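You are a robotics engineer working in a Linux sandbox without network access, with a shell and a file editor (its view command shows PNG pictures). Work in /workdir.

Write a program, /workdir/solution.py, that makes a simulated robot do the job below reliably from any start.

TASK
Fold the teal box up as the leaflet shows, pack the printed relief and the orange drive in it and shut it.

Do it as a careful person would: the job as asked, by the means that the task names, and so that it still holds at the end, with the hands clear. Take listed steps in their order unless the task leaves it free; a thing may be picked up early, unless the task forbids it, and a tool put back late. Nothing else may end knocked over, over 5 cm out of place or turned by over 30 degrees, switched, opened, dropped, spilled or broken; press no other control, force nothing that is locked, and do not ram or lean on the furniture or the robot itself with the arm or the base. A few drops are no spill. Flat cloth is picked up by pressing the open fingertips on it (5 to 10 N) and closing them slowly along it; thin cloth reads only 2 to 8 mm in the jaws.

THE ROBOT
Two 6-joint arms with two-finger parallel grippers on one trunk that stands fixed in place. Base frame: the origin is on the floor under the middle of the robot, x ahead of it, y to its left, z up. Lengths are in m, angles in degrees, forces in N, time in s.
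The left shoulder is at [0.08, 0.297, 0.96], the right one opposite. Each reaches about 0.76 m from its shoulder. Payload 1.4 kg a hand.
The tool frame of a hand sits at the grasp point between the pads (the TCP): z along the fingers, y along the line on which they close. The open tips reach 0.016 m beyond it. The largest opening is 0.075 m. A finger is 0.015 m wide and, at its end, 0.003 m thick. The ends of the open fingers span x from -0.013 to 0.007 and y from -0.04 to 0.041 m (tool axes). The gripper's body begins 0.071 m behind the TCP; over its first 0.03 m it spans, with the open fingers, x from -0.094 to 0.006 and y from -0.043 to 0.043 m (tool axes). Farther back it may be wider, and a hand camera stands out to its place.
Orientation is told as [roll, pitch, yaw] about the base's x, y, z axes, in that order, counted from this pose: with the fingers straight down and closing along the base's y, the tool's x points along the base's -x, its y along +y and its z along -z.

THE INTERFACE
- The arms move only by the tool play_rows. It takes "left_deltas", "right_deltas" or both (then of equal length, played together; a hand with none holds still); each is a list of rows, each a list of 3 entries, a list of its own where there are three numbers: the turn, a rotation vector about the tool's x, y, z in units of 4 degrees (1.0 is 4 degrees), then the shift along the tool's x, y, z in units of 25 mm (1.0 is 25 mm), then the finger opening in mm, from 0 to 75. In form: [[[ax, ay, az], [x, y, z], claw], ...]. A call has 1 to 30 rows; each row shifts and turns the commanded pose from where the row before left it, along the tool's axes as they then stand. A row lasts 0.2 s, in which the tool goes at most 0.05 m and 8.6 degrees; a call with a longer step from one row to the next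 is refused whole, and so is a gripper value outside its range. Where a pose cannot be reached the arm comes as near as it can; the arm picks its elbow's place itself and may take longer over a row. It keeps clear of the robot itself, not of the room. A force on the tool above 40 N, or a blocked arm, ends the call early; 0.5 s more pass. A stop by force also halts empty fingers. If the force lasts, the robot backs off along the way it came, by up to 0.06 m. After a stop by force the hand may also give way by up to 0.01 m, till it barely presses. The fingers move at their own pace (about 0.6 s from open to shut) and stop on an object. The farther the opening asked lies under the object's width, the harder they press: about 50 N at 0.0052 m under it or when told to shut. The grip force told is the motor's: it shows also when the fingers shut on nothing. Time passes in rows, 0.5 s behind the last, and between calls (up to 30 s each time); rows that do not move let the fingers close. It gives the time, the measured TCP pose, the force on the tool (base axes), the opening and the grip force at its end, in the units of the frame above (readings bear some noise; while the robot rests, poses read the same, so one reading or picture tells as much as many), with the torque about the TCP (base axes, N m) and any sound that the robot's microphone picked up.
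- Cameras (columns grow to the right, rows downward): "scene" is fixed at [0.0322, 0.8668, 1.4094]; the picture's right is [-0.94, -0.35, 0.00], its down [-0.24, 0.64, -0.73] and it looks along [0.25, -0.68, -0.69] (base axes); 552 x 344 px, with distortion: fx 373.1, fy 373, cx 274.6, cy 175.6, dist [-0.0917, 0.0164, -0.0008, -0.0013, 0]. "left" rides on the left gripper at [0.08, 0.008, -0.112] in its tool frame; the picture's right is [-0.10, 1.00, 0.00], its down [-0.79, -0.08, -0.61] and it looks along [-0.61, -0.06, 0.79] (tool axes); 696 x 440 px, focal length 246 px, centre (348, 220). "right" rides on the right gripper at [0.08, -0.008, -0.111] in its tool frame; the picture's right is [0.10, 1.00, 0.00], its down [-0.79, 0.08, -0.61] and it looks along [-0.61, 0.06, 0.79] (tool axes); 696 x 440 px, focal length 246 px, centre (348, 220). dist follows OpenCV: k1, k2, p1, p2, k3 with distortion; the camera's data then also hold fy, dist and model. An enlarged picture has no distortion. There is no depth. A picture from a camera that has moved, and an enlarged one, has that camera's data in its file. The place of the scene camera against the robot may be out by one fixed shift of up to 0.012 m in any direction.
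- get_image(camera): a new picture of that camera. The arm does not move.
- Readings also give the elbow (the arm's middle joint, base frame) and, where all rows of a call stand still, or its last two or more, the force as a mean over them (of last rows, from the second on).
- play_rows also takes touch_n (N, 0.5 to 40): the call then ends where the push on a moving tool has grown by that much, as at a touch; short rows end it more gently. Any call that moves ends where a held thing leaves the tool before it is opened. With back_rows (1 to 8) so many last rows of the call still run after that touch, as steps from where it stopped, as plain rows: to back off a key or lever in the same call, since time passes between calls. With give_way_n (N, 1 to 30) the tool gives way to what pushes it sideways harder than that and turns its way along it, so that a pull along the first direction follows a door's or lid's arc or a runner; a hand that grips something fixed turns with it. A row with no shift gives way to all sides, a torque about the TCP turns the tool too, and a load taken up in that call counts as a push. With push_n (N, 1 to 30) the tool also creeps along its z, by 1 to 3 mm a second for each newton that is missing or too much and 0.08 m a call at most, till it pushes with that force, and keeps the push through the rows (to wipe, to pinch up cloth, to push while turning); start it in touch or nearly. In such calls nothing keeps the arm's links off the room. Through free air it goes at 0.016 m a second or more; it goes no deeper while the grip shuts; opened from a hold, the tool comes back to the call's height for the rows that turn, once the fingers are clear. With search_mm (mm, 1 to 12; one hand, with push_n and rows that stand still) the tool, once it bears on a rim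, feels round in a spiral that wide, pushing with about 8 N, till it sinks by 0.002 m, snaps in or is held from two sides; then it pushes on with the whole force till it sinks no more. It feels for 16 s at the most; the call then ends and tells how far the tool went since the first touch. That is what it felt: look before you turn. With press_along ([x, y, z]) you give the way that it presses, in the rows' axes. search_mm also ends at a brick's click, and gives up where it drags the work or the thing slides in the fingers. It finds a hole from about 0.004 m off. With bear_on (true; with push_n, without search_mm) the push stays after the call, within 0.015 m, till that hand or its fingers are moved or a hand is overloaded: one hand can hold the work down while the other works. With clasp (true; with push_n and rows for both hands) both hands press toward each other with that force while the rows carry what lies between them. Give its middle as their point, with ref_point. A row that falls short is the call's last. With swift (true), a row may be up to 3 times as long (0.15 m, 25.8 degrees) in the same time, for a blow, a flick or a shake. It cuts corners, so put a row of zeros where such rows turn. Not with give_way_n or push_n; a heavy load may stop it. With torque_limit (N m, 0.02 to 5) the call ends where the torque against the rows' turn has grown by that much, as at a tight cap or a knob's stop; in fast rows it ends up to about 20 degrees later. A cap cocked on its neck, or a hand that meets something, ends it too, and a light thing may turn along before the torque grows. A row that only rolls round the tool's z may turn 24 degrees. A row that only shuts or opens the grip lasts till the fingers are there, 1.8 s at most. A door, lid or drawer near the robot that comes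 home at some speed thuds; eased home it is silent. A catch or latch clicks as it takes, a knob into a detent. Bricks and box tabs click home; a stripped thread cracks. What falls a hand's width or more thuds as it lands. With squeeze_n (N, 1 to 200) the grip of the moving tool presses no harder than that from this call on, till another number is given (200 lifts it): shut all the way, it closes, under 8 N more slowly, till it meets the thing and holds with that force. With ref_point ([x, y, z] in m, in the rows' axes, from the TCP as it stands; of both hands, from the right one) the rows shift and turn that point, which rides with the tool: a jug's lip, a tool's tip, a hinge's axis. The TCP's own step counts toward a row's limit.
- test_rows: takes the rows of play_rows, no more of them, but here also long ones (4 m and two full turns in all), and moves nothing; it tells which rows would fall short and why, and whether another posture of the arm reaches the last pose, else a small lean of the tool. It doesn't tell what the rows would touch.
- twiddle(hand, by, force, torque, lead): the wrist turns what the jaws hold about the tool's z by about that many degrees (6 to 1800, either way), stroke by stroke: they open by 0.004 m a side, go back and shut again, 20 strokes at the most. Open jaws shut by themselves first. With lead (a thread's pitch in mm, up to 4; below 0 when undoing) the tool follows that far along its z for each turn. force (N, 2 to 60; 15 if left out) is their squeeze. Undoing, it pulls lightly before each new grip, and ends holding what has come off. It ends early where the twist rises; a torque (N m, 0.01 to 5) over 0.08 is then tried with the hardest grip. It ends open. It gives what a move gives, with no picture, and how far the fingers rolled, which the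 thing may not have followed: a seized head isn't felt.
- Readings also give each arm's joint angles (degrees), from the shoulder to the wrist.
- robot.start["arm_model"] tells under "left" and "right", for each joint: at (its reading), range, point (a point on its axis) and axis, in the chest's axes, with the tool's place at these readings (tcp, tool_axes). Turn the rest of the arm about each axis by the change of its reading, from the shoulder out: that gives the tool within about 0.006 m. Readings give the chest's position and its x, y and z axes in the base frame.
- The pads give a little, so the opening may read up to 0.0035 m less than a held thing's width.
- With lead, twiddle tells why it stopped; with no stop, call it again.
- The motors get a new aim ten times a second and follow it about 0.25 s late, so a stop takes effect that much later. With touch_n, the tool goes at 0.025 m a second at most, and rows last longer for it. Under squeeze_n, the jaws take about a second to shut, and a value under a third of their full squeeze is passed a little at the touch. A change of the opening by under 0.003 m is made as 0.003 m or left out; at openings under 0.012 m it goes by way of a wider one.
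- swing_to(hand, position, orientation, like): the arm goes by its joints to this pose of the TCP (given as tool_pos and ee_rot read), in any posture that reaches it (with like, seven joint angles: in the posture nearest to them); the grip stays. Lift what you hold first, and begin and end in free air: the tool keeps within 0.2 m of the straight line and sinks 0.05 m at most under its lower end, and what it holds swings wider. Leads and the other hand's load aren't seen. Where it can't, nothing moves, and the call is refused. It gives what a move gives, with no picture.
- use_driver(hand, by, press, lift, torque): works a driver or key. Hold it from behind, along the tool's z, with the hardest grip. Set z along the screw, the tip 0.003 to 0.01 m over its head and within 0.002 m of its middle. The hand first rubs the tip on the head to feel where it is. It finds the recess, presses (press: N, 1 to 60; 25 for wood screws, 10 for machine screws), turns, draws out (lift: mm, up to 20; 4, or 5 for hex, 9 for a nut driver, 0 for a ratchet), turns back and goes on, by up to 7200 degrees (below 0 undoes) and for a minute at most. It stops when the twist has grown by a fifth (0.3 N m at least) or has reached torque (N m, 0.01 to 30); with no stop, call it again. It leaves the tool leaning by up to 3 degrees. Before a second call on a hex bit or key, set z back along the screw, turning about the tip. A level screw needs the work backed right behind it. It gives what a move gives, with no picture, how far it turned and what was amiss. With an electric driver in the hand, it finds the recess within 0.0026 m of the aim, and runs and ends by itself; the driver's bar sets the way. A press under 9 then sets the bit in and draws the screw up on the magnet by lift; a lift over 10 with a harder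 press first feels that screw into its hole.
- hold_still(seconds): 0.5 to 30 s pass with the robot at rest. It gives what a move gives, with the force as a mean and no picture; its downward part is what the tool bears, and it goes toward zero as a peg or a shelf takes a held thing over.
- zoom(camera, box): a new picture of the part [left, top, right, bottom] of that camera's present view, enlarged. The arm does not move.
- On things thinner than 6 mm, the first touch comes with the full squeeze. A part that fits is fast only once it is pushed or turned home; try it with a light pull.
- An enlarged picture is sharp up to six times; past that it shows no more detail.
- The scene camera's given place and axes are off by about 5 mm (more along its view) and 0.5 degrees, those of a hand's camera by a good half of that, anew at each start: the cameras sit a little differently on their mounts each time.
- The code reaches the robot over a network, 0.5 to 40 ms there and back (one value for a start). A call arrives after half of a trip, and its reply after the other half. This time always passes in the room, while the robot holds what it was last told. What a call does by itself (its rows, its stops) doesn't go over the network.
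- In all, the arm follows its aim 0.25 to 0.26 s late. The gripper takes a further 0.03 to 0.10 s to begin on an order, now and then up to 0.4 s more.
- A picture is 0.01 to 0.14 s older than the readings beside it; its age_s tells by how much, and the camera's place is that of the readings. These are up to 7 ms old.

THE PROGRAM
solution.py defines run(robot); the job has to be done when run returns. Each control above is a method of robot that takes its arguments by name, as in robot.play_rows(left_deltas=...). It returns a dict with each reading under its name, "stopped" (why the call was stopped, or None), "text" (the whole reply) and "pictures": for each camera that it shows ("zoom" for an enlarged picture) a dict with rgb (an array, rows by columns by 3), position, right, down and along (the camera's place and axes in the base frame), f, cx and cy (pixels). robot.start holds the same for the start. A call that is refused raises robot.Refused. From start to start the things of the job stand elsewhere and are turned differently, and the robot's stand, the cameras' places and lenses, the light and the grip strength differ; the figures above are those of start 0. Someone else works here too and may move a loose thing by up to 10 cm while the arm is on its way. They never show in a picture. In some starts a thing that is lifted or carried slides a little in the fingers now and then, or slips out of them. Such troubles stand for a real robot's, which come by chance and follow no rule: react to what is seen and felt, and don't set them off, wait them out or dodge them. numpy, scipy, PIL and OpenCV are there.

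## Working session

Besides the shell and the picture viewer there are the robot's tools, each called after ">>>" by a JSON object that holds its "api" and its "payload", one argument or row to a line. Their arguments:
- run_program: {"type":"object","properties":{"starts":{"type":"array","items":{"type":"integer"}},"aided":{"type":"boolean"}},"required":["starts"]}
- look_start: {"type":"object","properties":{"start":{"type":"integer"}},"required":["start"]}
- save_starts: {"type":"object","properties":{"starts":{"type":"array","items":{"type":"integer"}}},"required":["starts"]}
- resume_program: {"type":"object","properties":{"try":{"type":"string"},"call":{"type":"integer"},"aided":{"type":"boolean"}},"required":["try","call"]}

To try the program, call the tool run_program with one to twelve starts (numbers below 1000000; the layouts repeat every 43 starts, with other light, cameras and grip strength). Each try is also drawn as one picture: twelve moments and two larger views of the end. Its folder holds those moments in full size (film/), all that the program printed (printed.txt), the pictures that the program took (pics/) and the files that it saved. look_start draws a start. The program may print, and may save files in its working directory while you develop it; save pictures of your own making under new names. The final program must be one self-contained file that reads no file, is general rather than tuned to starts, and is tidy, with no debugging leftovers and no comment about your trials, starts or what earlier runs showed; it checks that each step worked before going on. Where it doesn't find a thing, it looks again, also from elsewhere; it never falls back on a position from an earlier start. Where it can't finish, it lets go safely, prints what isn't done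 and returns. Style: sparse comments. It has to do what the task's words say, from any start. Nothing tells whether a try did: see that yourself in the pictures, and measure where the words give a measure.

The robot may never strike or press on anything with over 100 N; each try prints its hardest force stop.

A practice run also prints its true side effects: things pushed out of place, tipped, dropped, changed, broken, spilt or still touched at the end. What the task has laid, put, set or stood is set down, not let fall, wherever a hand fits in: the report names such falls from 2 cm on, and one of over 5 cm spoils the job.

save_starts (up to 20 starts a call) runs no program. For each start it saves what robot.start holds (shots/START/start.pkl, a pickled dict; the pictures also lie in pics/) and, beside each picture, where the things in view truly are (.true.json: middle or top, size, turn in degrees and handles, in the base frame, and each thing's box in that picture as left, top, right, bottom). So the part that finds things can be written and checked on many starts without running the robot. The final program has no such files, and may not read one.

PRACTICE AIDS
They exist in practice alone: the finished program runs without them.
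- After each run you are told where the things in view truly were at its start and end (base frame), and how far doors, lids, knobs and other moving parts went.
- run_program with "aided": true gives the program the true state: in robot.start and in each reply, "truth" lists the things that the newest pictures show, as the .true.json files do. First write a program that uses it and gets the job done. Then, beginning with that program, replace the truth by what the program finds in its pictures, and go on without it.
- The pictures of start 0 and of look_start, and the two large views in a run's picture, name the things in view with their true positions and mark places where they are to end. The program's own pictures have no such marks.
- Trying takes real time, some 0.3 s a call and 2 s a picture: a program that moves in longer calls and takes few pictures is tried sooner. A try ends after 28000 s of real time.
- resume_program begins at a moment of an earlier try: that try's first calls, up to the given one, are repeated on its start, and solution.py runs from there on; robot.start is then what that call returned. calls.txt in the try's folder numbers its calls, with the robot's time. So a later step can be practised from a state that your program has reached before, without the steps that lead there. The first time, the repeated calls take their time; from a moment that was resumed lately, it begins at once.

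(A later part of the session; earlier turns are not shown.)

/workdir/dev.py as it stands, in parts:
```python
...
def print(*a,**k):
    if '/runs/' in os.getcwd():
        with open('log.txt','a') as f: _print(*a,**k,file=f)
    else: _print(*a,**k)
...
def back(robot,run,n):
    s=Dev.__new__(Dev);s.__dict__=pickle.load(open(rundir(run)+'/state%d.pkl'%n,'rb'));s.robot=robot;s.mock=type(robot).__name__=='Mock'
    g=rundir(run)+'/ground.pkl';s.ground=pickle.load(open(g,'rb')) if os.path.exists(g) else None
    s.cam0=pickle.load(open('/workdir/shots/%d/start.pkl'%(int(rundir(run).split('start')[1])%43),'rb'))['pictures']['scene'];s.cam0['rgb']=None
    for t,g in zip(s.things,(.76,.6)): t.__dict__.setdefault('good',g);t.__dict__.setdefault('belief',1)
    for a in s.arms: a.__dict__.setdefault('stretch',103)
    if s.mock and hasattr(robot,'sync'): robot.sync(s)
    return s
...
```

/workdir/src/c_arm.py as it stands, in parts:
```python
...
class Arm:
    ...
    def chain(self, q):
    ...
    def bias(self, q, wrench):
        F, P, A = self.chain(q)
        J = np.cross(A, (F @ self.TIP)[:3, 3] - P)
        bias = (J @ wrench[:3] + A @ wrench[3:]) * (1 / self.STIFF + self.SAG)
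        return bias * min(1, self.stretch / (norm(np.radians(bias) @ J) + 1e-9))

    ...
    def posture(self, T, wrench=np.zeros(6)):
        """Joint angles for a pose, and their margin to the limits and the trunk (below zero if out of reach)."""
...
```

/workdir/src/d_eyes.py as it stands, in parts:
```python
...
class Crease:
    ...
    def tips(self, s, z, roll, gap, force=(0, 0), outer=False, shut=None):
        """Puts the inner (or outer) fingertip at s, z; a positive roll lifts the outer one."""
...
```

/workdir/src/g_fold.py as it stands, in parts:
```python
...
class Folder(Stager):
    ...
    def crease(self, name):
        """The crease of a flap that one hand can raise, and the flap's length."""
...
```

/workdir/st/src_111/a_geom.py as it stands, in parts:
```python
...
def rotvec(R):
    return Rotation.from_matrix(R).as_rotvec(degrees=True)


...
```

>>> {"api": "resume_program", "payload": {
  "try": "runs/111_start22",
  "call": 616,
  "aided": true
}}

```text
start 22: the program crashed; ended at 982 s after 22 calls; force stops 0; side effects: scan box lid is still touched; picture: runs/117_start22/film.png
truly, at the start (base frame, m): teal box middle [0.404, 0.191, 0.741], turned 1.0 degrees; printed relief middle [0.465, -0.17, 0.752], turned 74.0 degrees; teal box inside top [0.404, 0.193, 0.743], turned 1.0 degrees; orange drive middle [0.562, -0.044, 0.749], turned 153.0 degrees; teal box left side middle [0.301, 0.19, 0.741], turned to 0.0 degrees (shut 90.0, open 0.0); teal box left back ear middle [0.3, 0.297, 0.741], turned to 0.0 degrees (shut 90.0, open 0.0); teal box back wall middle [0.403, 0.299, 0.741], turned to -0.0 degrees (shut 90.0, open 0.0); teal box left front ear middle [0.303, 0.079, 0.741], turned to -0.0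 degrees (shut 90.0, open 0.0); teal box front wall middle [0.406, 0.083, 0.741], turned to -0.0 degrees (shut 90.0, open 0.0); teal box wall top middle [0.406, 0.058, 0.741], turned to 0.0 degrees (shut 90.0, open 0.0); teal box right side middle [0.508, 0.192, 0.741], turned to 0.0 degrees (shut 90.0, open 0.0); teal box inner wall middle [0.406, 0.033, 0.741], turned to 0.0 degrees (shut 90.0, open 0.0); teal box left lid wing middle [0.308, 0.404, 0.741], turned to 0.0 degrees (shut 90.0, open 0.0); teal box right back ear middle [0.506, 0.3, 0.741], turned to 0.0 degrees (shut 90.0, open 0.0); teal box lid middle [0.402, 0.402, 0.741], turned to 0.0 degrees (shut 90.0, open 0.0); teal box right front ear middle [0.509, 0.082, 0.741], turned to -0.0 degrees (shut 90.0, open 0.0)
truly, at the end (base frame, m): teal box middle [0.422, 0.139, 0.742], turned 2.0 degrees; printed relief middle [0.465, -0.17, 0.752], turned 74.0 degrees; teal box inside top [0.422, 0.141, 0.743], turned 2.0 degrees; orange drive middle [0.367, -0.2, 0.749], turned -93.0 degrees; teal box right lid wing middle [0.506, 0.357, 0.744], turned to 9.5 degrees (shut 90.0, open 0.0); teal box lid middle [0.413, 0.35, 0.741], turned to 0.1 degrees (shut 90.0, open 0.0); teal box lid flap middle [0.408, 0.448, 0.742], turned to 0.2 degrees (shut 90.0, open 0.0); teal box right back ear middle [0.476, 0.226, 0.763], turned to 87.0 degrees (shut 90.0, open 0.0); teal box back wall middle [0.417, 0.247, 0.742], turned to -0.1 degrees (shut 90.0, open 0.0); teal box left lid wing middle [0.319, 0.349, 0.742], turned to 0.5 degrees (shut 90.0, open 0.0); teal box left back ear middle [0.361, 0.221, 0.763], turned to 86.9 degrees (shut 90.0, open 0.0); teal box right side middle [0.504, 0.143, 0.763],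 turned to 88.8 degrees (shut 90.0, open 0.0); teal box left side middle [0.34, 0.135, 0.763], turned to 88.8 degrees (shut 90.0, open 0.0); teal box inner wall middle [0.425, 0.059, 0.764], turned to 94.2 degrees (shut 90.0, open 0.0); teal box wall top middle [0.425, 0.056, 0.785], turned to 84.8 degrees (shut 90.0, open 0.0); leaflet middle [0.809, 0.115, 0.873], turned -84.0 degrees
truly, parts that move: teal box left side turns from 90 (shut) to 0 (open) degrees: 0 at the start, 0 to 88.8 on the way, 88.8 at the end; teal box left back ear turns from 90 (shut) to 0 (open) degrees: 0 at the start, 0 to 86.9 on the way, 86.9 at the end; teal box back wall turns from 90 (shut) to 0 (open) degrees: -0 at the start, -0.1 to 0.2 on the way, -0.1 at the end; teal box left front ear turns from 90 (shut) to 0 (open) degrees: -0 at the start, -0 to -0 on the way, -0 at the end; teal box front wall turns from 90 (shut) to 0 (open) degrees: -0 at the start, -0 to -0 on the way, -0 at the end; teal box wall top turns from 90 (shut) to 0 (open) degrees: 0 at the start, 0 to 84.8 on the way, 84.8 at the end; teal box right side turns from 90 (shut) to 0 (open) degrees: 0 at the start, 0 to 88.8 on the way, 88.8 at the end; teal box inner wall turns from 90 (shut) to 0 (open) degrees: 0 at the start, 0 to 94.2 on the way, 94.2 at the end
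Traceback (most recent call last):
  File "solution.py", line 5, in run
    b.raise_flap('wing+', 88, 87, 161, 8)
    ~~~~~~~~~~~~^^^^^^^^^^^^^^^^^^^^^^^^^
  File "/workdir/dev.py", line 75, in f
    r=getattr(Base,name)(s,*a,**k)
  File "/workdir/src/g_fold.py", line 164, in raise_flap
    self.catch(c, length, attempt, name == 'top')
    ~~~~~~~~~~^^^^^^^^^^^^^^^^^^^^^^^^^^^^^^^^^^^
  File "/workdir/src/g_fold.py", line 47, in catch
    self.go(arm, *[c.tips(-d, 3, roll, arm.opening, force, shut=length) for roll in rolls])
    ~~~~~~~^^^^^^^^^^^^^^^^^^^^^^^^^^^^^^^^^^^^^^^^^^^^^^^^^^^^^^^^^^^^^^^^^^^^^^^^^^^^^^^^
  File "/workdir/src/c_arm.py", line 238, in go
    self.send(arm, plan, **options)
    ~~~~~~~~~^^^^^^^^^^^^^^^^^^^^^^
  File "/workdir/src/c_arm.py", line 223, in send
    raise Stopped('a move was cut short: %s' % stop)
c_arm.Stopped: a move was cut short: stopped in row 11 (left hand): the arm was blocked (hand on something outside); the commanded pose is now the measured one
```

```bash
cd /workdir && cut -c1-120 runs/117_start22/log.txt
```

```text
616 >> raise_flap wing+ t=953
620 look l 108 0.89 [432.7 136.    2.1] [11.7 -3.  -0.9] w+=2/0
626 sq in [-17.6   3.5] out [32.2  1.3] F [ 7.4 -0.8 24.4] gap 49.8 16 
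627 roll in [-15.8   2.4] out [16.8 13.6] F [ 4.6  0.  15.7] gap 34.5 0 w+=3
631 look l 116 0.89 [432.8 136.5   2. ] [11.8 -2.5 -1. ] w+=4/3
637 sq in [-13.5   3.2] out [32.   0.7] F [ 6.5  0.9 23.3] gap 45.6 13 w+=5
638 STOP stopped in row 11 (left hand): the arm was blocked (hand on something outside); the commanded pose is now the m
```

```bash
cd /workdir && cat > t_.py <<'E'
from dev import *
class R: pass
b=back(R(),(111,22),616);a=b.left
def show(tag,c,rolls,f,cap,d=17,gap=50):
    out=[];a.stretch=cap
    for roll in rolls:
        T,g,w=c.tips(-d,3,roll,gap,f);q,m=a.posture(T,w);bias=a.bias(q,w);a.stretch=1e9;share=norm(bias)/norm(a.bias(q,w));a.stretch=cap
        real=bias/(1+a.SAG*a.STIFF);D=inv(a.chain(q)[0])@a.chain(q+real)[0]
        out.append('%d: %.0fmm %.1fdeg lin%.1f s%.2f'%(roll,norm(D[:3,3]),norm(rotvec(D[:3,:3])),norm(bias@a.chain(q)[2]),share))
    print(tag,' | '.join(out))
c,L=b.crease('wing+')
show('116',c,(0,6,12,15,18),(-9,-23),150)
show('117',c,(0,6,12,18,20),(-9,-23),136)
show('112',c,(0,6,12,18,24),(-5,-23),132)
show('111',c,(0,6,12,18,24),(-5,-23),103)
show('pinch',c,(20,28,33,37),(0,-22),999,30,55)
c.flip=1
show('flip',c,(0,6,12,18,20),(-9,-23),136)
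c.flip=-1
for lean in (-15,15,-25,25):
    c.lean=lean;show('lean%d'%lean,c,(0,6,12,18),(-9,-23),136)
c,L=b.crease('wing-')
show('near',c,(0,12,24),(-5,-23),136)
E
python3 t_.py
```

```text
116 0: 113mm 20.6deg lin22.2 s1.00 | 6: 126mm 23.8deg lin25.5 s0.97 | 12: 126mm 24.0deg lin25.7 s0.85 | 15: 127mm 24.1deg lin25.7 s0.80 | 18: 127mm 24.1deg lin25.7 s0.76
117 0: 113mm 20.6deg lin22.2 s1.00 | 6: 115mm 21.6deg lin23.1 s0.88 | 12: 115mm 21.8deg lin23.3 s0.77 | 18: 116mm 21.9deg lin23.3 s0.69 | 20: 116mm 21.9deg lin23.3 s0.66
112 0: 89mm 13.3deg lin14.5 s1.00 | 6: 102mm 17.1deg lin18.4 s1.00 | 12: 112mm 19.9deg lin21.4 s0.96 | 18: 113mm 20.4deg lin21.9 s0.84 | 24: 113mm 20.7deg lin22.1 s0.75
111 0: 89mm 13.3deg lin14.5 s1.00 | 6: 89mm 14.8deg lin16.0 s0.87 | 12: 89mm 15.5deg lin16.7 s0.75 | 18: 89mm 15.9deg lin17.1 s0.66 | 24: 89mm 16.2deg lin17.3 s0.59
pinch 20: 89mm 14.9deg lin16.0 s1.00 | 28: 108mm 19.2deg lin20.5 s1.00 | 33: 119mm 21.7deg lin23.1 s1.00 | 37: 127mm 23.6deg lin25.1 s1.00
flip 0: 115mm 21.3deg lin22.8 s0.96 | 6: 115mm 21.7deg lin23.2 s0.83 | 12: 115mm 21.8deg lin23.3 s0.73 | 18: 116mm 21.8deg lin23.3 s0.65 | 20: 116mm 21.8deg lin23.3 s0.63
lean-15 0: 111mm 19.4deg lin20.7 s1.00 | 6: 116mm 21.2deg lin22.6 s0.95 | 12: 116mm 21.7deg lin23.1 s0.86 | 18: 117mm 21.9deg lin23.3 s0.79
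lean15 0: 114mm 21.3deg lin22.9 s0.98 | 6: 114mm 21.7deg lin23.4 s0.83 | 12: 115mm 21.9deg lin23.5 s0.72 | 18: 116mm 22.0deg lin23.5 s0.64
lean-25 0: 113mm 19.3deg lin20.5 s1.00 | 6: 117mm 20.7deg lin22.0 s0.97 | 12: 117mm 21.3deg lin22.6 s0.91 | 18: 117mm 21.7deg lin23.0 s0.86
lean25 0: 115mm 21.4deg lin23.0 s0.97 | 6: 115mm 21.9deg lin23.6 s0.84 | 12: 115mm 22.2deg lin23.8 s0.73 | 18: 116mm 22.3deg lin23.9 s0.65
near 0: 30mm 5.8deg lin5.9 s1.00 | 12: 57mm 11.3deg lin11.6 s1.00 | 24: 88mm 17.8deg lin18.4 s1.00
```

```bash
cd /workdir; wc -l src/*.py; cat /tmp/e1.py; cat mall.sh chk.sh
```

```text
  103 src/a_geom.py
  279 src/b_vision.py
  110 src/b_world.py
  270 src/c_arm.py
  142 src/d_eyes.py
  228 src/e_things.py
  112 src/f_stage.py
  223 src/g_fold.py
  145 src/h_front.py
  144 src/i_lid.py
  145 src/j_job.py
 1901 total
def sub(f,a,b):
    f='/workdir/'+f;s=open(f).read();assert s.count(a)==1,(f,a,s.count(a));open(f,'w').write(s.replace(a,b))
for s in ${@:-$(seq 0 31)}; do echo $s; done | OMP_NUM_THREADS=1 OPENBLAS_NUM_THREADS=1 xargs -P2 -I{} sh -c 'timeout 250 python3 mock2.py {} > mk/{}.txt 2>&1'
for s in ${@:-$(seq 0 31)}; do echo "$s: drag $(grep -c '>> drag' mk/$s.txt) take $(grep -c '>> take' mk/$s.txt) pull $(grep -c '>> pull' mk/$s.txt) $(grep -E 'Error|Trouble|Not done' mk/$s.txt | sort -u | cut -c1-60| tr '\n' '|') $(grep '^time' mk/$s.txt | sed 's/np.int64//g; s/[(),:{}'"'"']//g' | cut -c1-230)"; done
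python3 mock2.py ${1:-13} $2 2>&1| grep -E "Error|Refused|^time|Trouble|Stopped|line [0-9]+, in|not done" | tail -8
```

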